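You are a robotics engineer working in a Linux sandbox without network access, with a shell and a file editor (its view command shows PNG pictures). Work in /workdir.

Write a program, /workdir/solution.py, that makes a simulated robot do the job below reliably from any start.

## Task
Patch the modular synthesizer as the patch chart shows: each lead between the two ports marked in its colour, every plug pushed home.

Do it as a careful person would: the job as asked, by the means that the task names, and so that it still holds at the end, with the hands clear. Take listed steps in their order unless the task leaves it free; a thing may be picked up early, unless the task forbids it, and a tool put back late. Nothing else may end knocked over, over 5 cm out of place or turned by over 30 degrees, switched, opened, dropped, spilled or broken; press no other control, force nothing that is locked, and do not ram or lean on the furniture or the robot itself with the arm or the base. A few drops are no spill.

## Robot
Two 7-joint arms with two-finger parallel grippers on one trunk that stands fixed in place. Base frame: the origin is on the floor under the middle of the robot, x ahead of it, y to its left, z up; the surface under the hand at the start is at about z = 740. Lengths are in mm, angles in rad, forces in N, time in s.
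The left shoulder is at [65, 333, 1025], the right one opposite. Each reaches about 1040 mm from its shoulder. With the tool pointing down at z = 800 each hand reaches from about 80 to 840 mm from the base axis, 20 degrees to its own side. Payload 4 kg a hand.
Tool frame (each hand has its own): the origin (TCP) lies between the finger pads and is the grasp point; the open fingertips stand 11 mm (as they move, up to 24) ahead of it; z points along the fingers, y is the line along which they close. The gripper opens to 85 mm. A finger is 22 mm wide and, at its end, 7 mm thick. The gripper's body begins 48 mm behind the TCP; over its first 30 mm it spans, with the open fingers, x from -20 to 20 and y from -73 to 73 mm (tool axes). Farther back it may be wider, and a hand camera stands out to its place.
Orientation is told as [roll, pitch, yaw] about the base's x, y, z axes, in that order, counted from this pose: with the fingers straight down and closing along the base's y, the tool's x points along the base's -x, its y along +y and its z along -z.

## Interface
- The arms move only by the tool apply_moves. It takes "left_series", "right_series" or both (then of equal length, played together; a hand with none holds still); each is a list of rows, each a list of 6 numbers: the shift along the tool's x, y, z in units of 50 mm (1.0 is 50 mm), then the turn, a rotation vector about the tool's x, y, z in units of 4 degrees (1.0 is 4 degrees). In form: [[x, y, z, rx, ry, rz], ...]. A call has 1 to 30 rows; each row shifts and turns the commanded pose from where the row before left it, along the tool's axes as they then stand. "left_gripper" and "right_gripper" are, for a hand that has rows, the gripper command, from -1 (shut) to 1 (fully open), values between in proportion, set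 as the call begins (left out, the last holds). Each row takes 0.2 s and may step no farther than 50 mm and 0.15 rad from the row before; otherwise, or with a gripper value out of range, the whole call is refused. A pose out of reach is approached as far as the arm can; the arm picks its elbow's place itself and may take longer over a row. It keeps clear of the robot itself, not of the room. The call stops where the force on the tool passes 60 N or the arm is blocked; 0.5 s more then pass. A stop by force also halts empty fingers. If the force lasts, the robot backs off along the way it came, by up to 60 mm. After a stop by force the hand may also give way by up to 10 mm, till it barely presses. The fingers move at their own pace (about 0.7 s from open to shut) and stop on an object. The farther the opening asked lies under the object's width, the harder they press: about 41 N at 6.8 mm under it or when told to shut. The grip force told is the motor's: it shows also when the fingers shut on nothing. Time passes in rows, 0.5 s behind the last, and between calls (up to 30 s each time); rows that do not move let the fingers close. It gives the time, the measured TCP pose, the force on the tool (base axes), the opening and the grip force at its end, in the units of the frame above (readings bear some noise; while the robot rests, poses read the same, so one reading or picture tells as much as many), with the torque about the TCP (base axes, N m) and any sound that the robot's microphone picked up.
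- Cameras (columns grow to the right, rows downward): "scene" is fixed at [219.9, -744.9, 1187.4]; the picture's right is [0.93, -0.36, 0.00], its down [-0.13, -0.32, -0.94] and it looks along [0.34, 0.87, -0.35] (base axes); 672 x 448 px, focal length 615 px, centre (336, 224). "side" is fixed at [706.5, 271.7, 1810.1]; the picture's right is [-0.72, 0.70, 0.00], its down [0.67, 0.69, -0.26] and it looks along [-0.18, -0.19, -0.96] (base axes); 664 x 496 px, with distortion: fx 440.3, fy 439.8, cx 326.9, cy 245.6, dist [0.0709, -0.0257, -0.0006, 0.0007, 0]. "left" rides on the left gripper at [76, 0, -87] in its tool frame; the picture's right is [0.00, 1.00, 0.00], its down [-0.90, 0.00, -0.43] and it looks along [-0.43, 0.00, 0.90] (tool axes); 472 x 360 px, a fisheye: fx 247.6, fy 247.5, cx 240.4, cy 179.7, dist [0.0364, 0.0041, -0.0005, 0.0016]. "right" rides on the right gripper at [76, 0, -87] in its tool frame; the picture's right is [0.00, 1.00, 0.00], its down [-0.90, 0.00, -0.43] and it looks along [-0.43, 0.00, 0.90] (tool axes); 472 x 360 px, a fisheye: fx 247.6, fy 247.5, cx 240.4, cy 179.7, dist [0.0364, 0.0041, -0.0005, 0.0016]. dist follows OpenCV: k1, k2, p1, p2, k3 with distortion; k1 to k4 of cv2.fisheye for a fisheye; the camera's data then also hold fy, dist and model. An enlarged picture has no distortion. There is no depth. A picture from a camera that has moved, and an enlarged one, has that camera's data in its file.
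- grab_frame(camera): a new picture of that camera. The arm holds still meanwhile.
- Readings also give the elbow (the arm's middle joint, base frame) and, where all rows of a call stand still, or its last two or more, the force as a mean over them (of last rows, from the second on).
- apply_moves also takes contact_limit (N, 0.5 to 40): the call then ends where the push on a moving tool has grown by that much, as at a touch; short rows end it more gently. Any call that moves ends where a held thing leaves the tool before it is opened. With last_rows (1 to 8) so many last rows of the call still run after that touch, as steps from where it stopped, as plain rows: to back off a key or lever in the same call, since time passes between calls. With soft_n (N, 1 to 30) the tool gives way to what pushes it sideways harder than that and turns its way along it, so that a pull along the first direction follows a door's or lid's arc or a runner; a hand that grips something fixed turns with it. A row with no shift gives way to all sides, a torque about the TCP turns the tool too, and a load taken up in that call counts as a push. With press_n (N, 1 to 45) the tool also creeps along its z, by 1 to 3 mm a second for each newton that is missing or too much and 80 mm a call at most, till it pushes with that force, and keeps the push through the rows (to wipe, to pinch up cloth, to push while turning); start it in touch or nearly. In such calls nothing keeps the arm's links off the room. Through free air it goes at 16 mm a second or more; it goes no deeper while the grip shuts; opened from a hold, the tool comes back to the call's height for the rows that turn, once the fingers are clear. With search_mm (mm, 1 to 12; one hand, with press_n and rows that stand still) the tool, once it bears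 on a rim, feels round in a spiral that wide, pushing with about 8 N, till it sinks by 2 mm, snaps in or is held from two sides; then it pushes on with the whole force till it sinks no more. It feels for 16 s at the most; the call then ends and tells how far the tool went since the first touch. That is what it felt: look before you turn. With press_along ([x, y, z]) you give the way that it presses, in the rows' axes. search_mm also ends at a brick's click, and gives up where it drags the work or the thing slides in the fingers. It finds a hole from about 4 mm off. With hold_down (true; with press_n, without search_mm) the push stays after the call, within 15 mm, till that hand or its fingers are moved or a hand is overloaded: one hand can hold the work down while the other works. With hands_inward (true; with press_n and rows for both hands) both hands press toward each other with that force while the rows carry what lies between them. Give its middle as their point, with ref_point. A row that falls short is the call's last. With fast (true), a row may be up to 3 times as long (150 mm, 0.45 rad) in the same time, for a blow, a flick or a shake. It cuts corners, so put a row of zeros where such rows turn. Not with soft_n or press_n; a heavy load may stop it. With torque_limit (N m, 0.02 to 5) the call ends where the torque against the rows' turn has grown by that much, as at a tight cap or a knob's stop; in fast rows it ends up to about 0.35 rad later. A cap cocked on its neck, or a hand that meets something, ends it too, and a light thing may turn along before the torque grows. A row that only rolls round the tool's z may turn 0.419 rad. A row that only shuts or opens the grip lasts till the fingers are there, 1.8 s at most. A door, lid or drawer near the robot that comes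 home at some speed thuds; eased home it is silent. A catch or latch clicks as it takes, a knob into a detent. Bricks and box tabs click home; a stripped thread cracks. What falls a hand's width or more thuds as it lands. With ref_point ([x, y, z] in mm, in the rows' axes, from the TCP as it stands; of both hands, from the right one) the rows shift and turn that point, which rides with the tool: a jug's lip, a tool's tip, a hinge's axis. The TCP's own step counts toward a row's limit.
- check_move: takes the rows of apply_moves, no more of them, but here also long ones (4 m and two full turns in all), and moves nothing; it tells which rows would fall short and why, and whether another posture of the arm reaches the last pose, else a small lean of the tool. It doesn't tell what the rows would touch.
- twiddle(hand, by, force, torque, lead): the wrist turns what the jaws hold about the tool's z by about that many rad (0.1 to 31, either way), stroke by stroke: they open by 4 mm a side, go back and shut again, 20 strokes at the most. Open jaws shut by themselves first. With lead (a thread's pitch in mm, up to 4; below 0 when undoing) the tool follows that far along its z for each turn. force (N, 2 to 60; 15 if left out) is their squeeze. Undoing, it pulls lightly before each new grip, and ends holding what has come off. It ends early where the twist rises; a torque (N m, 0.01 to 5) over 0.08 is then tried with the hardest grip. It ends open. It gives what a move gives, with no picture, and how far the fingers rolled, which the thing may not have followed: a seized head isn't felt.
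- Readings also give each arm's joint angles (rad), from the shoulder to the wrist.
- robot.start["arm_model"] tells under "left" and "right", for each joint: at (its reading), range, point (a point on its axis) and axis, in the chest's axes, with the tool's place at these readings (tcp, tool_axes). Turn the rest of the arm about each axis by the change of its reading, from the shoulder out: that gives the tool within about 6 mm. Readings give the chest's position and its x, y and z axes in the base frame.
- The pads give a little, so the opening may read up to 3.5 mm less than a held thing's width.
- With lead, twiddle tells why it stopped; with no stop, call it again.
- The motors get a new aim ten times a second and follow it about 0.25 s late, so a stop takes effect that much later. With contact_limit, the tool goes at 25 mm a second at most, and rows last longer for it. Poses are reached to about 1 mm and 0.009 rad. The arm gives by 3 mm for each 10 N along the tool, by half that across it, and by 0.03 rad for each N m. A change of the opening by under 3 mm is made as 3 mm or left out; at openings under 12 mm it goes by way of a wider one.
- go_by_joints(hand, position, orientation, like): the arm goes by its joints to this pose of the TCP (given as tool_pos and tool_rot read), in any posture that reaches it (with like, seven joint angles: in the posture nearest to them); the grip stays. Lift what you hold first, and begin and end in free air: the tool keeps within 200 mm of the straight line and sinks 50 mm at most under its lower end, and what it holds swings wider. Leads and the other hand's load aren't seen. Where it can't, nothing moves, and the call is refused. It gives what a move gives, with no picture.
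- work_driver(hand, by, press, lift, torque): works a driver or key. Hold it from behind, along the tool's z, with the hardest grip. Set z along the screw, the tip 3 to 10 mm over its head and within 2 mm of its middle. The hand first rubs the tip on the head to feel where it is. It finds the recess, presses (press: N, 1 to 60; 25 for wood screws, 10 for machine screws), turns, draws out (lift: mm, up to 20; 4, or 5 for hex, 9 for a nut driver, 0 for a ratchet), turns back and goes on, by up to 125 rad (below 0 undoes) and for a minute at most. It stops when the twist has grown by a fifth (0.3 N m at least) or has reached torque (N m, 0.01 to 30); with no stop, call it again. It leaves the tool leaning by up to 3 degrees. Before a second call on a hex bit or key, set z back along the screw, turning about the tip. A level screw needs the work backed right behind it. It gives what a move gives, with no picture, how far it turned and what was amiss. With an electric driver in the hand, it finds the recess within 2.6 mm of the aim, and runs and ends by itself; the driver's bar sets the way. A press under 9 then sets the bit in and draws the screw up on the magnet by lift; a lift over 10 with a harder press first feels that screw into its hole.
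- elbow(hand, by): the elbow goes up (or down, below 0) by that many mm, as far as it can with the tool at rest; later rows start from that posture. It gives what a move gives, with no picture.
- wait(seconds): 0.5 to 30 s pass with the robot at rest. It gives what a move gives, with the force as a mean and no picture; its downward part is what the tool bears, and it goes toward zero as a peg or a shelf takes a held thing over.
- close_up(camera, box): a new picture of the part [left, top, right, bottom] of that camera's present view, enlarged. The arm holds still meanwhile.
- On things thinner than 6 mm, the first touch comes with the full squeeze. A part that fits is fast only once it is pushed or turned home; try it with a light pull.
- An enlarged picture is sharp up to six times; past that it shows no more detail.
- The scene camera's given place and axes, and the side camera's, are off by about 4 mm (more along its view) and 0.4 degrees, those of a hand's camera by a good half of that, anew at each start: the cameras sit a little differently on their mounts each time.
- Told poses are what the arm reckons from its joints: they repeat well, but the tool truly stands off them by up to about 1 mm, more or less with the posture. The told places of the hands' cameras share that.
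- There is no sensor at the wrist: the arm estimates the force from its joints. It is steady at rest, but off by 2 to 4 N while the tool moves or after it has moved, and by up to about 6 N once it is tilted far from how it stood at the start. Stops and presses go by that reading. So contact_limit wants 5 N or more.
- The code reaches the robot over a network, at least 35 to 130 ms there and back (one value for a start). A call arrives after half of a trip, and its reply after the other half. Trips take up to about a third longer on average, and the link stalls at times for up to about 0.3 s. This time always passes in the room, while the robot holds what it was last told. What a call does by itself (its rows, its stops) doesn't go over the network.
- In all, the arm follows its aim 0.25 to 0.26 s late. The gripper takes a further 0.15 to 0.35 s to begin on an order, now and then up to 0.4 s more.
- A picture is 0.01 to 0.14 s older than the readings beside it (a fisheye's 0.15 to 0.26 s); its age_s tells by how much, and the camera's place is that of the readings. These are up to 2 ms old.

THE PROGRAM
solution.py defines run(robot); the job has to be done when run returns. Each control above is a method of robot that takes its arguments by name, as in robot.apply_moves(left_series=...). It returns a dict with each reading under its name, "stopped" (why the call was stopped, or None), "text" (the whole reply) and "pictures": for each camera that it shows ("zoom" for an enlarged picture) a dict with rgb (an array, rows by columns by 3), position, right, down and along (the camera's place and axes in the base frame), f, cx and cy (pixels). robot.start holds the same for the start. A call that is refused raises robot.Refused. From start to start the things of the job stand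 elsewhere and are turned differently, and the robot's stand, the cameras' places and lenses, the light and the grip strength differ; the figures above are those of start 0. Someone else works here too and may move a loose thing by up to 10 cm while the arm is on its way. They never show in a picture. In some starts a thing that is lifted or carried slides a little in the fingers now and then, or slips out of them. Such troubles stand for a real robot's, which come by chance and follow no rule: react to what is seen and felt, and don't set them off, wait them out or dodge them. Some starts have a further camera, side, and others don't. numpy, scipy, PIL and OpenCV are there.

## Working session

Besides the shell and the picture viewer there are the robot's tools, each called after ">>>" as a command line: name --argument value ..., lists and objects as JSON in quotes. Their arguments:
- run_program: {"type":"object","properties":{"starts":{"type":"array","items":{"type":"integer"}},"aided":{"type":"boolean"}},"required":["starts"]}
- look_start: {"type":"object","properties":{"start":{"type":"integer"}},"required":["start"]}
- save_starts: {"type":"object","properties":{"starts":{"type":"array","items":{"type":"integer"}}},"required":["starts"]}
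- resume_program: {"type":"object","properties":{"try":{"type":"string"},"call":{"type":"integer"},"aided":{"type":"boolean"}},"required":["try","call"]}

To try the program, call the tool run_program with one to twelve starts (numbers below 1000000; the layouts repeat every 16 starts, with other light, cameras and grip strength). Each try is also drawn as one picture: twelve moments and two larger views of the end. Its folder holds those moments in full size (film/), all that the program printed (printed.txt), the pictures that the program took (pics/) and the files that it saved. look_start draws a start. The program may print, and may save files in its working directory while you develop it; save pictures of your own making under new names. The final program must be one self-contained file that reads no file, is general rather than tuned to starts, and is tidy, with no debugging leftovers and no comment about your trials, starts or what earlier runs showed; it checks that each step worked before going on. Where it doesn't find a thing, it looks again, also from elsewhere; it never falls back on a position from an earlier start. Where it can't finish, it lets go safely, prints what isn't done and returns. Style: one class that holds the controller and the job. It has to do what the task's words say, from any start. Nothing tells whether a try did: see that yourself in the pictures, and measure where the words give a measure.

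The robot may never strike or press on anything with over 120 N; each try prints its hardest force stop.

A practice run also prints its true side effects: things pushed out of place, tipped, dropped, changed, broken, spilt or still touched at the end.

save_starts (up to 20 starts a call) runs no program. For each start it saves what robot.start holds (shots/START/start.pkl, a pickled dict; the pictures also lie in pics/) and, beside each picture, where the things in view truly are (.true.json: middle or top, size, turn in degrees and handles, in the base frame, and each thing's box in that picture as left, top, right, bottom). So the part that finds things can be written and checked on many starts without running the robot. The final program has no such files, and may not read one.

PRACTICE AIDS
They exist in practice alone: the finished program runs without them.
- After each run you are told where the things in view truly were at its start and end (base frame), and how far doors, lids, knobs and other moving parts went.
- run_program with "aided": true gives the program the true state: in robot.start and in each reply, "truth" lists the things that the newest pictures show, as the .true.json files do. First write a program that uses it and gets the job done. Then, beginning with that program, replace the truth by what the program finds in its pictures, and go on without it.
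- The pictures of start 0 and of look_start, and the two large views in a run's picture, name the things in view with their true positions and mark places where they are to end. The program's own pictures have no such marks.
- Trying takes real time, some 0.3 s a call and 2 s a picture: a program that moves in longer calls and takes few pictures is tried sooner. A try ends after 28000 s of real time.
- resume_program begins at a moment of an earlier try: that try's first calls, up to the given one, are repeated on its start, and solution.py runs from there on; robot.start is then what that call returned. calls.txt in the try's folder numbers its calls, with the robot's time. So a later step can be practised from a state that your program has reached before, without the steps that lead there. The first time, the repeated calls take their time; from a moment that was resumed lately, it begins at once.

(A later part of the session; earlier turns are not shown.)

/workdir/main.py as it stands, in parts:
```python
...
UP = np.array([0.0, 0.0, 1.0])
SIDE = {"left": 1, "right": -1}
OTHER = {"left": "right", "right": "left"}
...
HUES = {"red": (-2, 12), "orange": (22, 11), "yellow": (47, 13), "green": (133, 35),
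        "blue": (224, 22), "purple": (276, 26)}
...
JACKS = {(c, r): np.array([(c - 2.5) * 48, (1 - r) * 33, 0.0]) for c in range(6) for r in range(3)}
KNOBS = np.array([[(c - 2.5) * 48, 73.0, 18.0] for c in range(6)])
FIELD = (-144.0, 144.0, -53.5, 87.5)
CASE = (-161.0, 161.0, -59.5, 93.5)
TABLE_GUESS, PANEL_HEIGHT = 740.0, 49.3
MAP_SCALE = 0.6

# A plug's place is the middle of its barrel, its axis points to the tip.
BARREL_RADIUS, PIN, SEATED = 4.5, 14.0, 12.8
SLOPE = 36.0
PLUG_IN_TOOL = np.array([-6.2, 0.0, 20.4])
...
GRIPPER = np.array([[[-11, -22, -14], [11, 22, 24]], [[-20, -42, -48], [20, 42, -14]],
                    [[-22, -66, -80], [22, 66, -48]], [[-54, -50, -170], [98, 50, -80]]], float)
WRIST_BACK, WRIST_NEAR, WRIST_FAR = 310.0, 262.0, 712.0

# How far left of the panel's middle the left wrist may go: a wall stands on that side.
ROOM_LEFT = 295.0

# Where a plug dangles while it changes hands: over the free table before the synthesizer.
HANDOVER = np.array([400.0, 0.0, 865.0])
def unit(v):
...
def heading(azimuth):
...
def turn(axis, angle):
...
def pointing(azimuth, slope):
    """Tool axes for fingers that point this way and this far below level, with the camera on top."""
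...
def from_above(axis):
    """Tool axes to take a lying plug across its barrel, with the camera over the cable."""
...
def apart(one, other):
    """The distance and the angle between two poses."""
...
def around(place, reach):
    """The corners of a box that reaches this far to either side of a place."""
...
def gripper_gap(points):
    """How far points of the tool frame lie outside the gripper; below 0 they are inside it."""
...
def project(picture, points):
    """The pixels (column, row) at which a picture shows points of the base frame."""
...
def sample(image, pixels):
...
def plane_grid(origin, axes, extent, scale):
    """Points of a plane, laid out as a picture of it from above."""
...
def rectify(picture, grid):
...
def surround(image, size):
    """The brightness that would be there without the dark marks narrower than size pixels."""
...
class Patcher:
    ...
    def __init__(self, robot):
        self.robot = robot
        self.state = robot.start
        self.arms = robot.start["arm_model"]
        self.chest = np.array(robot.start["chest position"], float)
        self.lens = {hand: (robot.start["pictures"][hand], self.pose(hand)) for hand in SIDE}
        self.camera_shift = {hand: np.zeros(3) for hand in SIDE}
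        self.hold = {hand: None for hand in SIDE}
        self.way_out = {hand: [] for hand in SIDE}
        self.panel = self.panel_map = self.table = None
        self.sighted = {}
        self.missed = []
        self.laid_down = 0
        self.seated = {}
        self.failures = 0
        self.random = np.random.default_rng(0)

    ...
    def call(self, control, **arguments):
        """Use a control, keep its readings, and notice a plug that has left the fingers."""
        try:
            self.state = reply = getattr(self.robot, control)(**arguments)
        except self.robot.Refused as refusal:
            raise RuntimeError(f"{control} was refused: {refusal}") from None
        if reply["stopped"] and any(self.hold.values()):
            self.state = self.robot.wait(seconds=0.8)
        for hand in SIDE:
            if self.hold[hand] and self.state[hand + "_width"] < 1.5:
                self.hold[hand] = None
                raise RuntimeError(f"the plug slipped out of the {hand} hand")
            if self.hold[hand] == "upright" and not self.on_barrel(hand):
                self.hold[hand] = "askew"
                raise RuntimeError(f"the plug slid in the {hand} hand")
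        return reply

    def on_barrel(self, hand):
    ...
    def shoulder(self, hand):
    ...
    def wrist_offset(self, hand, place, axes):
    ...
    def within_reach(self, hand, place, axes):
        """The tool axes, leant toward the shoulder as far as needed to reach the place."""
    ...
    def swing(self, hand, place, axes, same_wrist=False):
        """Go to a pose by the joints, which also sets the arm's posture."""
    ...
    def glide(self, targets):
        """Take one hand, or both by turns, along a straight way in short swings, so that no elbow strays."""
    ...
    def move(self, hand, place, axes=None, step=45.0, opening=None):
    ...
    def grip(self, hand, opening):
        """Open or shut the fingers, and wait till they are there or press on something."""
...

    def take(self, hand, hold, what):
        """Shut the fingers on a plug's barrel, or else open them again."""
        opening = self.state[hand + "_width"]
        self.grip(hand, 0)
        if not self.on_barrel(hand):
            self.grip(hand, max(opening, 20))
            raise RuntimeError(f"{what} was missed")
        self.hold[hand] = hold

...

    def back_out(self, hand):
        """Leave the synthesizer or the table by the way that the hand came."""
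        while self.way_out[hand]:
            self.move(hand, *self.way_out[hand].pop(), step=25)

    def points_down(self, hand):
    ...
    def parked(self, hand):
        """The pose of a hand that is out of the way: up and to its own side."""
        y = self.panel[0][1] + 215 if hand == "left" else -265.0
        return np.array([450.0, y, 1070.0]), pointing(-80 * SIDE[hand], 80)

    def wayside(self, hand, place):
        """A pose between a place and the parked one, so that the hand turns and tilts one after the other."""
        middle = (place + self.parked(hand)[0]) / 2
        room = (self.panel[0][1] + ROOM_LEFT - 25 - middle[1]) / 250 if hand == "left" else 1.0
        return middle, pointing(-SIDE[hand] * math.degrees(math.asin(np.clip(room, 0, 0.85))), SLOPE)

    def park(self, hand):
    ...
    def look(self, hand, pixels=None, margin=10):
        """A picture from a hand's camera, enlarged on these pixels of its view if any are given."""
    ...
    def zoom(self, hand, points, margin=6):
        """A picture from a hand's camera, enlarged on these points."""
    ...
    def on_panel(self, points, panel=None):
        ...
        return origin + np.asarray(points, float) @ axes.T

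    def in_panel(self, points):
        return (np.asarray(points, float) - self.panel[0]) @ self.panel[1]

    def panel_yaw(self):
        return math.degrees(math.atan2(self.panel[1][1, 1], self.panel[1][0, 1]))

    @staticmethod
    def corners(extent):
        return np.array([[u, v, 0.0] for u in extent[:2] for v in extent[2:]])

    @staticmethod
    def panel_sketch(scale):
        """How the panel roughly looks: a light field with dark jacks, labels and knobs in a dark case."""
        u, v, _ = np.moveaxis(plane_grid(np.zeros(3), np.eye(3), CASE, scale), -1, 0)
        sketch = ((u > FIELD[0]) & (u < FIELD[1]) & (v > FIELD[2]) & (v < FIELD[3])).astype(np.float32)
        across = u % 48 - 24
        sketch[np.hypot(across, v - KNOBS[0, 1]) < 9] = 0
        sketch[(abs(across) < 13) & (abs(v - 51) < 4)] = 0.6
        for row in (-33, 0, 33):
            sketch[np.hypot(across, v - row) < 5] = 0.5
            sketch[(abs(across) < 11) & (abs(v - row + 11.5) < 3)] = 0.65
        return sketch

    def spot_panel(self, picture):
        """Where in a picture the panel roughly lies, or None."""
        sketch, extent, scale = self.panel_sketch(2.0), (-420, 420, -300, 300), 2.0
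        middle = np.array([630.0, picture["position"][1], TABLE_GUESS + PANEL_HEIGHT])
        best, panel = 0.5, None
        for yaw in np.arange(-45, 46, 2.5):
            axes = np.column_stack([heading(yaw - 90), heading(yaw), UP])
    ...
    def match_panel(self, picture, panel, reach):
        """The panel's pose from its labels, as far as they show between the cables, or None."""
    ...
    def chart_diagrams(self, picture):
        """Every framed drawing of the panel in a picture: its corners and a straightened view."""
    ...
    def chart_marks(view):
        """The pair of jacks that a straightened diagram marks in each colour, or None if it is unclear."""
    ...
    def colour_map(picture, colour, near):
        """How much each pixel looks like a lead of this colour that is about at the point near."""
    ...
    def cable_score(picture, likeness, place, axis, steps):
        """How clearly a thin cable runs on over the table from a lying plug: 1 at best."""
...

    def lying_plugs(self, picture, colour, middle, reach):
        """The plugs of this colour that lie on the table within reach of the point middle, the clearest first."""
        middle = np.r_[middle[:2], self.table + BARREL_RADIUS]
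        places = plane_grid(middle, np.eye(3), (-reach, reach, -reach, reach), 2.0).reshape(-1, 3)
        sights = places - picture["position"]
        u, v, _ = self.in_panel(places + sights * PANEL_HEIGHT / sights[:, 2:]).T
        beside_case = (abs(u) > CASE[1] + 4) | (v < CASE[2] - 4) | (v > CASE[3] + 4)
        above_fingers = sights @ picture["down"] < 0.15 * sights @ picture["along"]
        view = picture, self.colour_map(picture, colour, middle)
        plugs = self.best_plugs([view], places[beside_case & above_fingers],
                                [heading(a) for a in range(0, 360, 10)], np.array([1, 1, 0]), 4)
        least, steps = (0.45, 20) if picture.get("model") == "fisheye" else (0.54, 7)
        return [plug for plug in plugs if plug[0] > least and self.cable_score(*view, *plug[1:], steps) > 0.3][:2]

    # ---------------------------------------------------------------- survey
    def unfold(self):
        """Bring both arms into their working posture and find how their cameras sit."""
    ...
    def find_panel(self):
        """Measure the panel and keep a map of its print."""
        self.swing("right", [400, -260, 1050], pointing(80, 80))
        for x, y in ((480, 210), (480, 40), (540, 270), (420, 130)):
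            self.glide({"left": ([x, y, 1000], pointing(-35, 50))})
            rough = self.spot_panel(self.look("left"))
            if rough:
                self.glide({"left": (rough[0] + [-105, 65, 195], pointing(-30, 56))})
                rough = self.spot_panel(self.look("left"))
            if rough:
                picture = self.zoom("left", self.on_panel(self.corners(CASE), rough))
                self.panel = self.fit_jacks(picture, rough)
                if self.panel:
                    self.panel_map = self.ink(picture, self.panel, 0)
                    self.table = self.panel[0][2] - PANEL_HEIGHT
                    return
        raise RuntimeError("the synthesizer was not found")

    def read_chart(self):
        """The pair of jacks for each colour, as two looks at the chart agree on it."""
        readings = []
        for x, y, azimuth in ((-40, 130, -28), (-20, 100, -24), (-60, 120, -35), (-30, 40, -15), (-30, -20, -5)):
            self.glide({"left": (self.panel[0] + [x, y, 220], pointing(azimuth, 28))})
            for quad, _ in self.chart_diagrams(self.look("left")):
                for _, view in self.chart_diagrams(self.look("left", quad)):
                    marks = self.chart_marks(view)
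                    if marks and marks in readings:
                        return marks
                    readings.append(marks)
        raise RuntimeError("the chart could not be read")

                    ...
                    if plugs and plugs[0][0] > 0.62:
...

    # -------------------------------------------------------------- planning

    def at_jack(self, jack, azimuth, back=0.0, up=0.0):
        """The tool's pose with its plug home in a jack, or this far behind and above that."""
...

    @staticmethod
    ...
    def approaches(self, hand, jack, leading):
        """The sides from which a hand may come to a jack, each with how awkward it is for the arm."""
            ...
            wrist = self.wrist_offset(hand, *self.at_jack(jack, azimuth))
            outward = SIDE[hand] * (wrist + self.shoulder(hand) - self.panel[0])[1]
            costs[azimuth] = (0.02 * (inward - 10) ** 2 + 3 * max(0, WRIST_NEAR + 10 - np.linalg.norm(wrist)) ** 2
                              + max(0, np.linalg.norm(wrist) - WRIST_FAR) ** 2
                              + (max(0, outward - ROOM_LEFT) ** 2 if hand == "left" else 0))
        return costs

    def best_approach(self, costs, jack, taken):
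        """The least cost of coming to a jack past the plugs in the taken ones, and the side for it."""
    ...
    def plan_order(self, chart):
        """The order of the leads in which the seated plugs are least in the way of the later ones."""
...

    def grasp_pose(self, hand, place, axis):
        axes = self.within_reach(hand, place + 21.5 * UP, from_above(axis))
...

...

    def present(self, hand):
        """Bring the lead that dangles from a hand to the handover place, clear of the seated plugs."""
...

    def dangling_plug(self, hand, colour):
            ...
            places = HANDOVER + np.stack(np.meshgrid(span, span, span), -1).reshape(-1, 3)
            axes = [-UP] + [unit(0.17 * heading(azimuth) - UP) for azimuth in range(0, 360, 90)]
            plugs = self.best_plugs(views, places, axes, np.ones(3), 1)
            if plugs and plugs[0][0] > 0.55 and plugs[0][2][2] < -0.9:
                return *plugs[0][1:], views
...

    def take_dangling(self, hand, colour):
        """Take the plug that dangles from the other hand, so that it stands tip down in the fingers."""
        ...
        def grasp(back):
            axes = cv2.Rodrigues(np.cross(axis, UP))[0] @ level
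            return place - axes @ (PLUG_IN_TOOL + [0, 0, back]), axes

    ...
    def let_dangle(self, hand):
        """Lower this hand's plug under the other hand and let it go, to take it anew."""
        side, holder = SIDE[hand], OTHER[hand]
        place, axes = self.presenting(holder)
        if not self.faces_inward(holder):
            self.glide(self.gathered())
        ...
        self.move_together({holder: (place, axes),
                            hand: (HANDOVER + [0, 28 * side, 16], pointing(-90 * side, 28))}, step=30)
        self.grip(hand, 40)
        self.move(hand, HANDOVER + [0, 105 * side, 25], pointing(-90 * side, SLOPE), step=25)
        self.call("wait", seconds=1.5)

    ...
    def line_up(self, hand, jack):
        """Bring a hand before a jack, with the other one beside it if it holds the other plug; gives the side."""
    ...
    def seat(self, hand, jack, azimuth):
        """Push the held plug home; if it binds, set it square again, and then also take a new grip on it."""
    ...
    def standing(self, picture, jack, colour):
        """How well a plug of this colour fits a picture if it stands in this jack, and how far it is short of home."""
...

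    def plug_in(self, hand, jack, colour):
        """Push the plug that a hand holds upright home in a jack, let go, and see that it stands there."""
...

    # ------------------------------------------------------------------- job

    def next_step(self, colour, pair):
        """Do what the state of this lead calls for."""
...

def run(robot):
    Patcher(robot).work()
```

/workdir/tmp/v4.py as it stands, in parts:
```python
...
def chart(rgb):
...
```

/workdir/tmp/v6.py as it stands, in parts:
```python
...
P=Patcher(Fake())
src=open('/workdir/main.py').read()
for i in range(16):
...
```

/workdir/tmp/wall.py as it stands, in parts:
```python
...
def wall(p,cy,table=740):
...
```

```bash
cd /workdir && cat > tmp/edit1.py <<'EOF'
import re
s = open('/workdir/main.py').read()
def rep(old, new):
    global s
    assert s.count(old) == 1, (s.count(old), old)
    s = s.replace(old, new)
def between(start, end, new):
    global s
    assert s.count(start) == 1, (s.count(start), start)
    i = s.index(start); j = s.index(end, i)
    s = s[:i] + new + s[j:]

rep('''CASE = (-161.0, 161.0, -59.5, 93.5)
''', '''CASE = (-161.0, 161.0, -59.5, 93.5)
CARD = (-170.0, 170.0, -135.0, 135.0)
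''')
rep('''BARREL_RADIUS, PIN, SEATED = 4.5, 14.0, 12.8
''', '''BARREL_RADIUS, CABLE_RADIUS, PIN, SEATED = 4.5, 1.8, 14.0, 12.8
''')
rep('''WRIST_BACK, WRIST_NEAR, WRIST_FAR = 310.0, 262.0, 712.0

# How far left of the panel's middle the left wrist may go: a wall stands on that side.
ROOM_LEFT = 295.0
''', '''GRIPPER_CORNERS = np.array([corner for box in GRIPPER for corner in itertools.product(*box.T)])
WRIST_BACK, WRIST_NEAR, WRIST_FAR = 310.0, 262.0, 712.0

# A wall stands on the left: how near to the panel's middle till it is measured, and the wrist's room from it.
WALL_GUESS, WRIST_ROOM = 385.0, 95.0
''')
rep('''        self.way_out = {hand: [] for hand in SIDE}
        self.panel = self.panel_map = self.table = None
''', '''        self.slack = {hand: 0.0 for hand in SIDE}
        self.way_out = {hand: [] for hand in SIDE}
        self.panel = self.panel_map = self.table = self.wall = self.card = None
''')
rep('''        self.seated = {}
''', '''        self.seated = {}
        self.proud = {}
''')
rep('''            if self.hold[hand] and self.state[hand + "_width"] < 1.5:
                self.hold[hand] = None
                raise RuntimeError(f"the plug slipped out of the {hand} hand")
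''', '''            if self.hold[hand] and self.state[hand + "_width"] < 1.0:
                self.hold[hand] = None
                raise RuntimeError(f"the lead slipped out of the {hand} hand")
''')
between('    def take(self, hand, hold, what):', '    def back_out(self, hand):', '''    def take(self, hand, hold, what, slack=0.0):
        """Shut the fingers on a plug's barrel, or on the cable this far behind it, or else open them again."""
        opening = self.state[hand + "_width"]
        self.grip(hand, 0)
        if not (1.0 < self.state[hand + "_width"] < 5.0 if slack else self.on_barrel(hand)):
            self.grip(hand, max(opening, 16))
            raise RuntimeError(f"{what} was missed")
        self.hold[hand], self.slack[hand] = hold, slack

    def feel(self, hand, direction, distance, step=1.5):
        """Move a hand this way in short steps till it touches; tells whether it did."""
        start, axes = self.pose(hand)
        for _ in range(8):
            before = (self.pose(hand)[0] - start) @ direction
            count = min(30, round((distance - before) / step))
            if count < 1:
                return False
            self.call("apply_moves", **{hand + "_series": [[*(axes.T @ direction * step / 50), 0, 0, 0]] * count},
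                      contact_limit=6)
            if (self.pose(hand)[0] - start) @ direction < before + 0.7 * step:
                return True
        return True

    def touch_down(self, hand, ease):
        """Lower a hand till it touches, and ease it off again; gives the fingertips' height over the table."""
        axes = self.pose(hand)[1]
        lowest = (GRIPPER_CORNERS[:8] @ axes.T)[:, 2].min() + 15 * abs(axes[2, 1])
        if not self.feel(hand, -UP, self.pose(hand)[0][2] + lowest - self.table - 10, step=4):
            self.feel(hand, -UP, 25)
        height = self.pose(hand)[0][2] + lowest - self.table
        self.move(hand, self.pose(hand)[0] + ease * UP, axes)
        return height

''')
rep('''        y = self.panel[0][1] + 215 if hand == "left" else -265.0
        return np.array([450.0, y, 1070.0]), pointing(-80 * SIDE[hand], 80)
''', '''        y = self.wall - WRIST_ROOM - 85 if hand == "left" else -265.0
        return np.array([450.0, y, 1070.0]), pointing(-80 * SIDE[hand], 80)
''')
rep('''(self.panel[0][1] + ROOM_LEFT - 25 - middle[1]) / 250''', '''(self.wall - WRIST_ROOM - 25 - middle[1]) / 250''')

between('    @staticmethod\n    def cable_score(', '    def lying_plugs(', '''    @staticmethod
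    def trace_cable(picture, likeness, place, axis, steps):
        """The way of the cable over the table from a lying plug, in steps of 5 mm, and how clearly each step shows."""
        ways, bearings, scores = (place - 25 * axis)[None, None], np.arctan2([-axis[1]], [-axis[0]]), np.zeros((1, 0))
        for _ in range(steps):
            bearings = (bearings[:, None] + np.radians([-20, -8, 0, 8, 20])).ravel()
            ahead = np.column_stack([np.cos(bearings), np.sin(bearings), 0 * bearings])
            ways, scores = np.repeat(ways, 5, axis=0), np.repeat(scores, 5, axis=0)
            ends = ways[:, -1] + 5 * ahead
            on, *beside = (sample(likeness, project(picture, ends + s * np.cross(ahead, UP))) for s in (0, -5, 5))
            ways, scores = np.hstack([ways, ends[:, None]]), np.column_stack([scores, on - np.maximum(*beside)])
            keep = np.argsort(-scores.sum(1))[:80]
            ways, bearings, scores = ways[keep], bearings[keep], scores[keep]
        return ways[0, 1:], scores[0]

''')
rep('''        return [plug for plug in plugs if plug[0] > least and self.cable_score(*view, *plug[1:], steps) > 0.3][:2]
''', '''        return [plug for plug in plugs if plug[0] > least and self.trace_cable(*view, *plug[1:], steps)[1].mean() > 0.3][:2]
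''')
rep('''                    self.table = self.panel[0][2] - PANEL_HEIGHT
''', '''                    self.table, self.wall = self.panel[0][2] - PANEL_HEIGHT, self.panel[0][1] + WALL_GUESS
''')
between('    def read_chart(self):', '    # -------------------------------------------------------------- planning', '''    def find_card(self, views):
        """Measure the card that the chart is on, from the corners of its diagram in these views (picture, corners)."""
        def on_card(x, points):
            return x[:3] + x[5] * points @ np.column_stack([heading(x[3] - 90), pointing(x[3], -x[4])[:, 2], UP]).T

        def misfit(x):
            errors = [project(picture, on_card(x, self.corners(FIELD)[[1, 3, 2, 0]])) - quad for picture, quad in views]
            return np.r_[np.ravel(errors), (on_card(x, self.corners(CARD)[0])[2] - self.table) / 3]

        fit = least_squares(misfit, [*(self.panel[0] + [250, 0, 100]), 0, 60, 1.2])
        self.card = on_card(fit.x, plane_grid(np.zeros(3), np.eye(3), CARD, 6.0).reshape(-1, 3))

    def read_chart(self):
        """The pair of jacks for each colour, as two looks at the chart agree on it."""
        readings = []
        for x, y, azimuth in ((-40, 130, -28), (-20, 100, -24), (-60, 120, -35), (-30, 40, -15), (-30, -20, -5)):
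            self.glide({"left": (self.panel[0] + [x, y, 220], pointing(azimuth, 28))})
            for rough, _ in self.chart_diagrams(self.look("left")):
                picture = self.look("left", rough)
                for quad, view in self.chart_diagrams(picture):
                    marks = self.chart_marks(view)
                    readings.append((marks, (picture, quad)))
                    views = [view for other, view in readings if other == marks]
                    if marks and len(views) > 1:
                        self.find_card(views)
                        return marks
        raise RuntimeError("the chart could not be read")

    def find_wall(self, picture):
        """Measure where the wall stands, from the dark line at its foot."""
        middle = np.array([picture["position"][0], self.panel[0][1], self.table])
        grid = plane_grid(middle, np.eye(3), (-300, 300, 320, 480), 1.0)
        view = np.log(rectify(picture, grid).mean(2) + 5)
        darkness = np.percentile(surround(view, 15) - 1 - view, 30, axis=1)
        if darkness.max() > 0.05:
            self.wall = grid[darkness.argmax(), 0, 1]

    def look_for(self, colours):
        """Look down on the table from one place after another till these leads are sighted."""
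        x, y, _ = self.panel[0]
        left = self.wall - WRIST_ROOM - 35
        lookouts = [("left", x - 20, left, -90), ("right", x - 20, y - 265, 90), ("left", 400, 130, -90),
                    ("right", 400, -120, 90), ("left", x + 80, left - 15, 90), ("right", x + 60, y - 280, -90),
                    ("left", 420, left - 15, 90), ("right", 400, 0, -90)]
        for hand in SIDE:
            self.park(hand)
        for number, (hand, x, y, azimuth) in enumerate(lookouts):
            self.park(OTHER[hand])
            place = np.array([x, y, 1020.0])
            self.swing(hand, place, self.within_reach(hand, place, pointing(azimuth, 90)))
            picture = self.look(hand)
            if number == 0:
                self.find_wall(picture)
            for colour in [colour for colour in colours if colour not in self.sighted]:
                for _, place, _ in self.lying_plugs(picture, colour, self.pose(hand)[0], 290):
                    plugs = self.lying_plugs(self.zoom(hand, around(place, [80, 80, 0])), colour, place, 60)
                    if plugs and plugs[0][0] > 0.62:
                        self.sighted[colour] = [plug[1:] for plug in plugs]
                        break
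            if all(colour in self.sighted for colour in colours):
                return

''')
rep('''            outward = SIDE[hand] * (wrist + self.shoulder(hand) - self.panel[0])[1]
''', '')
rep('''                              + (max(0, outward - ROOM_LEFT) ** 2 if hand == "left" else 0))
''', '''                              + max(0, (wrist + self.shoulder(hand))[1] + WRIST_ROOM - self.wall) ** 2)
''')

between('    def grasp_pose(self, hand, place, axis):', '    def present(self, hand):', '''    def grasp_pose(self, hand, place, axis, radius):
        """The handiest lean of the tool over a place on a lying lead: how awkward it is, and the tool's pose."""
        plugs = [JACKS[jack] + height * UP for jack in self.seated for height in (20, 40, 60)]
        solid = np.vstack([plane_grid(*self.panel, CASE, 6.0).reshape(-1, 3), self.on_panel([*KNOBS, *plugs]), self.card])
        solid = solid[np.linalg.norm((solid - place)[:, :2], axis=1) < 200]
        leans = []
        for pitch, roll in itertools.product(range(-24, 25, 8), range(-20, 21, 2)):
            axes = turn(np.cross(axis, UP), pitch) @ turn(axis, roll) @ from_above(axis)
            tool = place - (26 - radius) * axes[:, 2]
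            raised_finger = (2 + 12 / radius) * abs(math.sin(math.radians(roll)))
            stretch = np.linalg.norm(self.wrist_offset(hand, tool, axes)) - WRIST_FAR
            leans.append((25 * (1 + axes[2, 2]) + 15 * max(0, raised_finger - 0.5) ** 2 + max(0, stretch) ** 2 / 8, tool, axes))
        best = math.inf, None
        for cost, tool, axes in sorted(leans, key=lambda lean: lean[0]):
            if cost < best[0]:
                gap = min(gripper_gap((solid - tool) @ axes).min(initial=99),
                          self.wall - (tool + GRIPPER_CORNERS @ axes.T)[:, 1].max(),
                          self.wall - (tool - WRIST_BACK * axes[:, 2])[1] - 0.7 * WRIST_ROOM)
                best = min(best, (cost + max(0, 14 - gap) ** 2 / 8, (tool, axes)), key=lambda option: option[0])
        return best

    def grasps(self, hand, picture, colour, plugs):
        """The ways to take a lying lead, by a plug or by the cable behind it, the handiest first."""
        likeness = {each: self.colour_map(picture, each, plugs[0][1]) for each in [*HUES, "black"]}
        others = np.max([image for each, image in likeness.items() if each != colour], axis=0)
        along, beside = np.meshgrid(np.arange(-13, 14, 2.0), np.arange(-21, 22, 2.0))
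        grasps = []
        for _, plug, plug_axis in plugs:
            way, scores = self.trace_cable(picture, likeness[colour], plug, plug_axis, 19)
            spots = [(plug, plug_axis, 0.0)]
            spots += [(way[k - 1:k + 2].mean(0) + (CABLE_RADIUS - BARREL_RADIUS) * UP, unit(way[k - 3] - way[k + 3]), 30.0 + 5 * k)
                      for k in range(3, 16, 3) if scores[k - 2:k + 3].min() > 0.45 and scores[:k].mean() > 0.45]
            for place, axis, slack in spots:
                awkward, pose = self.grasp_pose(hand, place, axis, CABLE_RADIUS if slack else BARREL_RADIUS)
                pixels = project(picture, place + along[..., None] * axis + beside[..., None] * np.cross(axis, UP))
                clutter = np.maximum(sample(others, pixels), sample(likeness[colour], pixels) * (abs(beside) > 8))
                u, v, _ = self.in_panel(place)
                under_leads = bool(self.seated) and abs(u) < CASE[1] + 15 and v > 0
                misses = sum(np.linalg.norm(place - missed) < 12 for missed in self.missed)
                cost = (awkward + 40 * clutter[abs(beside) > 4].mean() + (3 + slack / 100 if slack else 0)
                        + 6 * under_leads + 6 * misses + place[0] / 1000)
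                grasps.append({"cost": cost, "awkward": awkward, "pose": pose, "place": place, "slack": slack, "plug": plug})
        return sorted(grasps, key=lambda grasp: grasp["cost"])

    def overhead(self, hand, place, axes):
        """A pose high over a place on the table, turned as these axes are."""
        high = np.array([place[0], min(place[1], self.wall - WRIST_ROOM - 30), 1030.0])
        return high, self.within_reach(hand, high, from_above(-axes[:, 0]))

    def hover_over_lead(self, colour):
        """Bring a hand over the handiest place to take a lying lead, and measure that place; gives hand and grasp."""
        if colour not in self.sighted:
            self.look_for([colour])
        if colour not in self.sighted:
            raise RuntimeError(f"the {colour} lead was not found on the table")
        sighted = self.sighted.pop(colour)
        place, axis = min(sighted, key=lambda plug: plug[0][0])
        hand = "left" if self.in_panel(place)[0] < 0 else "right"
        self.park(OTHER[hand])
        if not self.points_down(hand):
            self.park(hand)
        self.swing(hand, *self.overhead(hand, place, from_above(axis)))
        region, reach, grasp = around(place, [135, 135, 0]), 110, None
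        for _ in range(4):
            picture = self.zoom(hand, region)
            plugs = self.lying_plugs(picture, colour, place, reach)
            if not plugs:
                raise RuntimeError(f"the {colour} lead is no longer where it was")
            before, grasp = grasp, self.grasps(hand, picture, colour, plugs)[0]
            if grasp["awkward"] > 20 or (before and max(apart(before["pose"], grasp["pose"])) < 20):
                break
            (tool, axes), place = grasp["pose"], grasp["plug"]
            self.way_out[hand] = [self.overhead(hand, tool, axes)]
            if apart(self.pose(hand), grasp["pose"])[1] > 40:
                self.move(hand, *self.overhead(hand, *self.pose(hand)))
                self.swing(hand, *self.way_out[hand][0])
            hover = tool + (100 + grasp["slack"]) * UP
            self.move(hand, hover, self.within_reach(hand, hover, axes), opening=15 if grasp["slack"] else 18)
            region, reach = np.vstack([around(place, [65, 65, 0]), around(grasp["place"], [40, 40, 0])]), 20
        return hand, grasp

    def sweep_from_wall(self, hand, place):
        """Draw a lead that lies too near the wall away from it, with shut fingers that go down along the wall."""
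        axes = turn([1, 0, 0], 35) @ pointing(180, 90)
        start = np.array([place[0], self.wall - 40, self.table + 50])
        self.back_out(hand)
        self.way_out[hand] = [self.overhead(hand, start, axes)]
        self.swing(hand, *self.way_out[hand][0])
        self.move(hand, start + [0, -30, 60], axes, opening=0)
        self.move(hand, start, axes, step=15)
        self.way_out[hand].append((start + [0, -70, 60], axes))
        self.feel(hand, heading(90), 35)
        self.move(hand, self.pose(hand)[0] - 3 * heading(90), axes)
        self.touch_down(hand, 1.0)
        self.move(hand, self.pose(hand)[0] - 75 * heading(90), axes, step=6)
        self.back_out(hand)

    def pick_up(self, colour):
        """Take a lying lead by one end, lift it till the other plug dangles, and bring it before the synthesizer."""
        hand, grasp = self.hover_over_lead(colour)
        (tool, axes), slack = grasp["pose"], grasp["slack"]
        if grasp["awkward"] > 20:
            if grasp["place"][1] > self.wall - 70:
                self.sweep_from_wall(hand, grasp["place"])
            raise RuntimeError(f"the {colour} lead lay out of the fingers' reach")
        self.missed.append(grasp["place"])
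        self.way_out[hand].append((tool + 60 * UP, axes))
        self.move(hand, tool + 50 * UP, axes, step=25)
        if self.touch_down(hand, 0.5 if slack else max(0.5, 2.2 - 12 * math.hypot(*axes[:2, 2]))) > 6:
            raise RuntimeError(f"the fingers came down on something beside the {colour} lead")
        self.take(hand, "across", f"the {colour} lead on the table", slack)
        self.missed.clear()
        high, upright = self.way_out[hand].pop(0)
        self.move(hand, *self.way_out[hand].pop(), step=12)
        u, v, _ = self.in_panel(high)
        if v > CASE[2]:
            high = self.on_panel([-SIDE[hand] * max(abs(u), CASE[1] + 55), v, 0])
        high[2] = self.presenting(hand)[0][2]
        self.move(hand, high, self.within_reach(hand, high, upright), step=30)
        self.swing(hand, [HANDOVER[0] + 20, np.clip(high[1], -150, self.parked("left")[0][1]), high[2]],
                   from_above(-axes[:, 0]))

    def lay_down(self, hand, colour):
        """Lay the lead that dangles from a hand out on the free table, and let go of it."""
        side, down = SIDE[hand], pointing(-90 * SIDE[hand], 90)
        nearest = min([place[0] for plugs in self.sighted.values() for place, _ in plugs], default=math.inf)
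        x = np.clip(nearest - 55, HANDOVER[0] - 55, HANDOVER[0] + 10) - 30 * (self.laid_down % 2)
        self.park(OTHER[hand])
        self.present(hand)
        self.glide({hand: ([x, -60 * side, self.table + 350 - self.slack[hand]], down)})
        self.glide({hand: ([x, 140 * side, self.table + 70], down)})
        self.way_out[hand] = [([x, 140 * side, 1030.0], down)]
        self.touch_down(hand, 2.0)
        self.grip(hand, 21)
        self.laid_down += 1
        self.sighted[colour] = [(np.array([x, 140 * side, self.table + BARREL_RADIUS]), heading(90 * side))]
        self.back_out(hand)

    def presenting(self, hand):
        """The pose in which a hand lets the other plug of its lead dangle at the handover place."""
        side, slack = SIDE[hand], self.slack[hand]
        if self.hold[hand] != "across":
            return HANDOVER + [0, 58 * side, 210], pointing(-90 * side, SLOPE)
        return HANDOVER + ([0, 70 * side, 310 - slack] if slack else [0, 85 * side, 300]), pointing(-90 * side, 90)

''')
rep('''            axes = [-UP] + [unit(0.17 * heading(azimuth) - UP) for azimuth in range(0, 360, 90)]
''', '''            axes = [-UP] + [unit(lean * heading(azimuth) - UP) for lean in (0.25, 0.6) for azimuth in range(0, 360, 45)]
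''')
rep("plugs[0][2][2] < -0.9:", "plugs[0][2][2] < -0.75:")
rep('''            axes = cv2.Rodrigues(np.cross(axis, UP))[0] @ level
''', '''            axes = Rotation.align_vectors([axis], [-UP])[0].as_matrix() @ level
''')
rep('''        """Lower this hand's plug under the other hand and let it go, to take it anew."""
        side, holder = SIDE[hand], OTHER[hand]
        place, axes = self.presenting(holder)
''', '''        """Lower this hand's end of the lead under the other hand and let it go, to take its plug anew."""
        side, holder, slack = SIDE[hand], OTHER[hand], self.slack[hand]
        place, axes = self.presenting(holder)
''')
rep('''                            hand: (HANDOVER + [0, 28 * side, 16], pointing(-90 * side, 28))}, step=30)
        self.grip(hand, 40)
        self.move(hand, HANDOVER + [0, 105 * side, 25], pointing(-90 * side, SLOPE), step=25)
''', '''                            hand: (HANDOVER + [0, 28 * side, 16 + slack], pointing(-90 * side, 28))}, step=30)
        self.grip(hand, 40)
        self.move(hand, HANDOVER + [0, 105 * side, 25 + slack / 2], pointing(-90 * side, SLOPE), step=25)
''')
between('    def plug_in(self, hand, jack, colour):', '    # ------------------------------------------------------------------- job', '''    def judge(self, jack, fits):
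        """Note a plug that is out of its jack or short of home, by how it fits several pictures (score, rise)."""
        score, rise = max(fits)
        if score < 0.3:
            del self.seated[jack]
        elif score > 0.55 and all(rise > 4 for score, rise in fits if score > 0.45):
            self.proud[jack] = rise

    def plug_in(self, hand, jack, colour):
        """Push the plug that a hand holds upright home in a jack, let go, and see that it stands there."""
        azimuth = self.line_up(hand, jack)
        self.way_out[hand].append(self.at_jack(jack, azimuth, 0, PIN + 10))
        if not self.seat(hand, jack, azimuth):
            if self.failures:
                self.hold[hand] = "askew"
            raise RuntimeError(f"the {colour} plug did not go home")
        self.way_out[hand].pop()
        self.seated[jack] = colour
        self.grip(hand, 20)
        self.back_out(hand)
        fits = []
        for back, up in ((70, 75), (45, 110), (90, 50)):
            self.glide({hand: self.at_jack(jack, azimuth, back, up)})
            fits.append(self.standing(self.zoom(hand, around(self.on_panel(JACKS[jack] + 20 * UP), [30, 30, 25])), jack, colour))
            if fits[-1][0] > 0.4 and fits[-1][1] < 3:
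                return
        self.judge(jack, fits)
        if jack not in self.seated or jack in self.proud:
            raise RuntimeError(f"the {colour} plug does not stand home in its jack")

    def unplug(self, jack):
        """Take a plug out of its jack with a free hand."""
        taken = set(self.seated) - {jack}
        hand = min((each for each in SIDE if not self.hold[each]),
                   key=lambda each: self.best_approach(self.approaches(each, jack, False), jack, taken)[0])
        azimuth = self.line_up(hand, jack)
        self.grip(hand, 24)
        self.move(hand, *self.at_jack(jack, azimuth, 0, self.proud.pop(jack, 0.0)), step=10)
        self.take(hand, "upright", f"the {self.seated[jack]} plug in the jack")
        del self.seated[jack]
        self.move(hand, *self.at_jack(jack, azimuth, 0, PIN + 10), step=5)
        self.back_out(hand)

    def inspect(self):
        """Look over the patched panel from several sides, and judge every plug."""
        fits = {jack: [] for jack in self.seated}
        for hand in SIDE:
            self.park(hand)
        for hand, x, y, azimuth, slope in (("right", -140, -120, 42, 46), ("right", -70, -180, 70, 46),
                                           ("left", -130, 110, -42, 48), ("left", -70, 130, -65, 58)):
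            self.park(OTHER[hand])
            self.glide({hand: (self.panel[0] + [x, y, 170], pointing(azimuth, slope))})
            picture = self.zoom(hand, self.on_panel(np.vstack([self.corners(FIELD), self.corners(FIELD) + 30 * UP])))
            self.panel = self.match_panel(picture, self.panel, 14) or self.panel
            for jack, colour in self.seated.items():
                fits[jack].append(self.standing(picture, jack, colour))
        for jack in fits:
            self.judge(jack, fits[jack])

''')
between('    def next_step(self, colour, pair):', 'def run(robot):', '''    def is_patched(self, pair):
        return all(jack in self.seated and jack not in self.proud for jack in pair)

    def next_step(self, colour, pair):
        """Do what the state of this lead calls for."""
        for hand in SIDE:
            self.back_out(hand)
        holding = [hand for hand in SIDE if self.hold[hand]]
        unready = [hand for hold in ("across", "askew") for hand in holding if self.hold[hand] == hold]
        jacks = [jack for jack in pair if jack not in self.seated]
        proud = [jack for jack in pair if jack in self.proud]
        if proud:
            self.unplug(proud[0])
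        elif len(holding) == len(jacks) and not unready:
            self.plug_in(holding[0], jacks[0], colour)
        elif len(jacks) == 1:
            self.unplug(*set(pair) - set(jacks))
        elif len(holding) == 2:
            self.let_dangle(unready[0])
        elif holding and self.failures < 3:
            self.take_dangling(OTHER[holding[0]], colour)
        elif holding:
            self.lay_down(holding[0], colour)
        else:
            self.pick_up(colour)

    def let_go(self, colour, pair):
        """Set down whatever the hands hold of a lead that could not be patched."""
        for hand in SIDE:
            self.back_out(hand)
        if all(self.hold.values()):
            self.let_dangle("left")
        for hand in [hand for hand in SIDE if self.hold[hand]]:
            seated = [jack for jack in pair if jack in self.seated]
            if seated:
                front = self.on_panel([JACKS[seated[0]][0] - 40 * SIDE[hand], CASE[2] - 50, 0])
                self.glide({hand: (front + 70 * UP, self.pose(hand)[1])})
                self.way_out[hand] = [self.pose(hand)]
                self.move(hand, front, step=15)
                self.grip(hand, 30)
            else:
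                self.lay_down(hand, colour)

    @staticmethod
    def attempt(step, *arguments):
        """Do a step; tells whether it went through, and prints why not."""
        try:
            step(*arguments)
        except RuntimeError as trouble:
            print(f"Trouble: {trouble}.")
            return False
        return True

    def patch(self, colour, pair):
        """Put one lead between its two jacks, trying again after each step that goes wrong."""
        self.failures = 0
        for _ in range(32):
            if self.is_patched(pair) or self.failures > 5:
                break
            self.failures = 0 if self.attempt(self.next_step, colour, pair) else self.failures + 1
        if not any(self.attempt(self.let_go, colour, pair) for _ in range(2)):
            for hand in SIDE:
                self.attempt(self.grip, hand, 30)

    def survey(self):
        """Find the panel, read the chart and sight the leads."""
        self.unfold()
        self.find_panel()
        self.chart = self.read_chart()
        self.look_for(list(self.chart))

    def work(self):
        any(self.attempt(self.survey) for _ in range(3))
        if not self.chart:
            print("Not done: no lead is patched.")
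            return
        order = self.plan_order(self.chart)
        for _ in range(3):
            for colour in order:
                self.patch(colour, self.chart[colour])
            self.attempt(self.inspect)
            order = [colour for colour in order if not self.is_patched(self.chart[colour])]
            if not order:
                break
        for hand in SIDE:
            self.attempt(self.park, hand)
        print(f"Not done: the {', '.join(order)} lead is not patched." if order else "All leads are patched.")


''')
rep('''        self.panel = self.panel_map = self.table = self.wall = self.card = None
''', '''        self.panel = self.panel_map = self.table = self.wall = self.card = self.chart = None
''')
open('/workdir/main.py', 'w').write(s)
EOF
python3 tmp/edit1.py && python3 -m py_compile main.py && python3 -c "import scipy; print(scipy.__version__)" && wc -l main.py
```

```text
1.16.1
1275 main.py
```

```bash
cd /workdir && grep -h -A3 " n12 " runs/023_start59/log.txt | grep -v "^##" | cut -c1-70,135-330 | head -40
```

```text
41 t81 apply |l n12 [820.2 288.3 767.4] w21.2 F[ 1.  1. -0.] q[ 0.2  1w 9 (left hand): the force on the tool changed by as much as was asked; the commanded pose now lies on the row's line, as far along as the tool got
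42 t83 apply |l n12 [820.4 288.2 767.4] w21.2 F[ 1.  0. -1.] q[ 0.2  1w 5 (left hand): the force on the tool changed by as much as was asked; the commanded pose now lies on the row's line, as far along as the tool got
43 t84 apply |l n2 [820.5 288.2 767.5] w21.2 F[ 1.  0. -1.] q[ 0.2  1.
44 t85 apply |l n1 [820.5 288.2 767.4] w8.8 F[ 2.  0. -2.] q[ 0.2  1.2
45 t87 apply |l n7 [820.9 289.  816.4] w8.8 F[ 0.  2. -2.] q[ 0.2  1.2
--
52 t115 apply |l n12 [344.7 140.  771.9] w8.8 F[-0.  1.  0.] q[ 1.1  0
53 t117 apply |l n12 [344.9 139.9 768.4] w8.8 F[-1.  2.  0.] q[ 1.1  0w 6 (left hand): the force on the tool changed by as much as was asked; the commanded pose now lies on the row's line, as far along as the tool got
54 t118 wait 
55 t119 apply |l n12 [345.  139.8 768.3] w8.8 F[-1.  2.  0.] q[ 1.1  0w 3 (left hand): the force on the tool changed by as much as was asked; the commanded pose now lies on the row's line, as far along as the tool got
56 t120 wait 
57 t121 apply |l n2 [345.4 139.7 770.3] w8.8 F[-1.  2. -2.] q[ 1.1  0.
58 t122 apply |l n1 [345.4 139.8 770.3] w21.5 F[-1.  2. -2.] q[ 1.1  0
--
64 t144 apply |l n12 [398.2 283.7 764.1] w21.5 F[ 0. -1. -0.] q[ 0.8  ow 9 (left hand): the force on the tool changed by as much as was asked; the commanded pose now lies on the row's line, as far along as the tool got
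65 t145 apply |l n12 [398.3 283.5 764.1] w21.5 F[-0. -1. -1.] q[ 0.7  ow 3 (left hand): the force on the tool changed by as much as was asked; the commanded pose now lies on the row's line, as far along as the tool got
66 t146 apply |l n2 [398.  282.4 766.2] w21.5 F[-0. -0. -2.] q[ 0.7  0
67 t147 apply |l n1 [398.  282.5 766.2] w8.8 F[-0. -0. -2.] q[ 0.7  0.
68 t149 apply |l n7 [397.4 284.4 816.5] w8.8 F[ 0.  1. -3.] q[ 0.8  0.
--
137 t284 apply |r n12 [ 555.  -119.4  764.9] w19.5 F[1. 1. 1.] q[ 0.7 row 10 (right hand): the force on the tool changed by as much as was asked; the commanded pose now lies on the row's line, as far along as the tool got
138 t285 apply |r n12 [ 555.3 -119.2  764.9] w19.5 F[-0.  1.  0.] q[ 0in row 4 (right hand): the force on the tool changed by as much as was asked; the commanded pose now lies on the row's line, as far along as the tool got
139 t286 apply |r n2 [ 555.3 -119.   767.4] w19.5 F[ 2.  1. -1.] q[ 0.
140 t288 apply |r n1 [ 555.2 -119.1  767.3] w8.8 F[ 2.  0. -1.] q[ 0.7
141 t290 apply |r n7 [ 553.1 -119.9  815.8] w8.8 F[-1.  0. -1.] q[ 0.7
--
210 t448 apply |l n12 [553.3 336.  764.1] w19.5 F[0. 1. 0.] q[ 0.3  0. 11 (left hand): the force on the tool changed by as much as was asked; the commanded pose now lies on the row's line, as far along as the tool got
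211 t449 apply |l n12 [553.4 336.  764.1] w19.5 F[ 1.  1. -0.] q[ 0.3 row 3 (left hand): the force on the tool changed by as much as was asked; the commanded pose now lies on the row's line, as far along as the tool got
212 t450 apply |l n2 [553.6 336.1 766.5] w19.5 F[ 1.  2. -2.] q[ 0.3  
213 t452 apply |l n1 [553.6 336.1 766.5] w8.8 F[ 1.  2. -2.] q[ 0.3  0
214 t454 apply |l n7 [553.  336.2 816.7] w8.8 F[ 1.  1. -2.] q[ 0.4  0
--
280 t590 apply |r n12 [ 703.9 -109.1  765. ] w19.5 F[-0. -1.  1.] q[ 0in row 11 (right hand): the force on the tool changed by as much as was asked; the commanded pose now lies on the row's line, as far along as the tool got
281 t591 apply |r n12 [ 704.  -109.1  765. ] w19.5 F[-1. -1.  1.] q[ 0in row 4 (right hand): the force on the tool changed by as much as was asked; the commanded pose now lies on the row's line, as far along as the tool got
282 t592 apply |r n2 [ 704.1 -109.1  767.3] w19.5 F[ 0. -0.  1.] q[ 0.
283 t594 apply |r n1 [ 704.1 -109.1  767.2] w8.8 F[0. 0. 1.] q[ 0.5  1
284 t596 apply |r n7 [ 703.1 -109.   816.6] w8.8 F[-0. -1. -1.] q[ 0.5
--
346 t723 apply |l n12 [630.5 348.4 764.5] w19.5 F[0. 0. 0.] q[ 0.2  1. 11 (left hand): the force on the tool changed by as much as was asked; the commanded pose now lies on the row's line, as far along as the tool got
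347 t724 apply |l n12 [630.4 348.4 764.5] w19.5 F[0. 1. 0.] q[ 0.2  1. 4 (left hand): the force on the tool changed by as much as was asked; the commanded pose now lies on the row's line, as far along as the tool got
```

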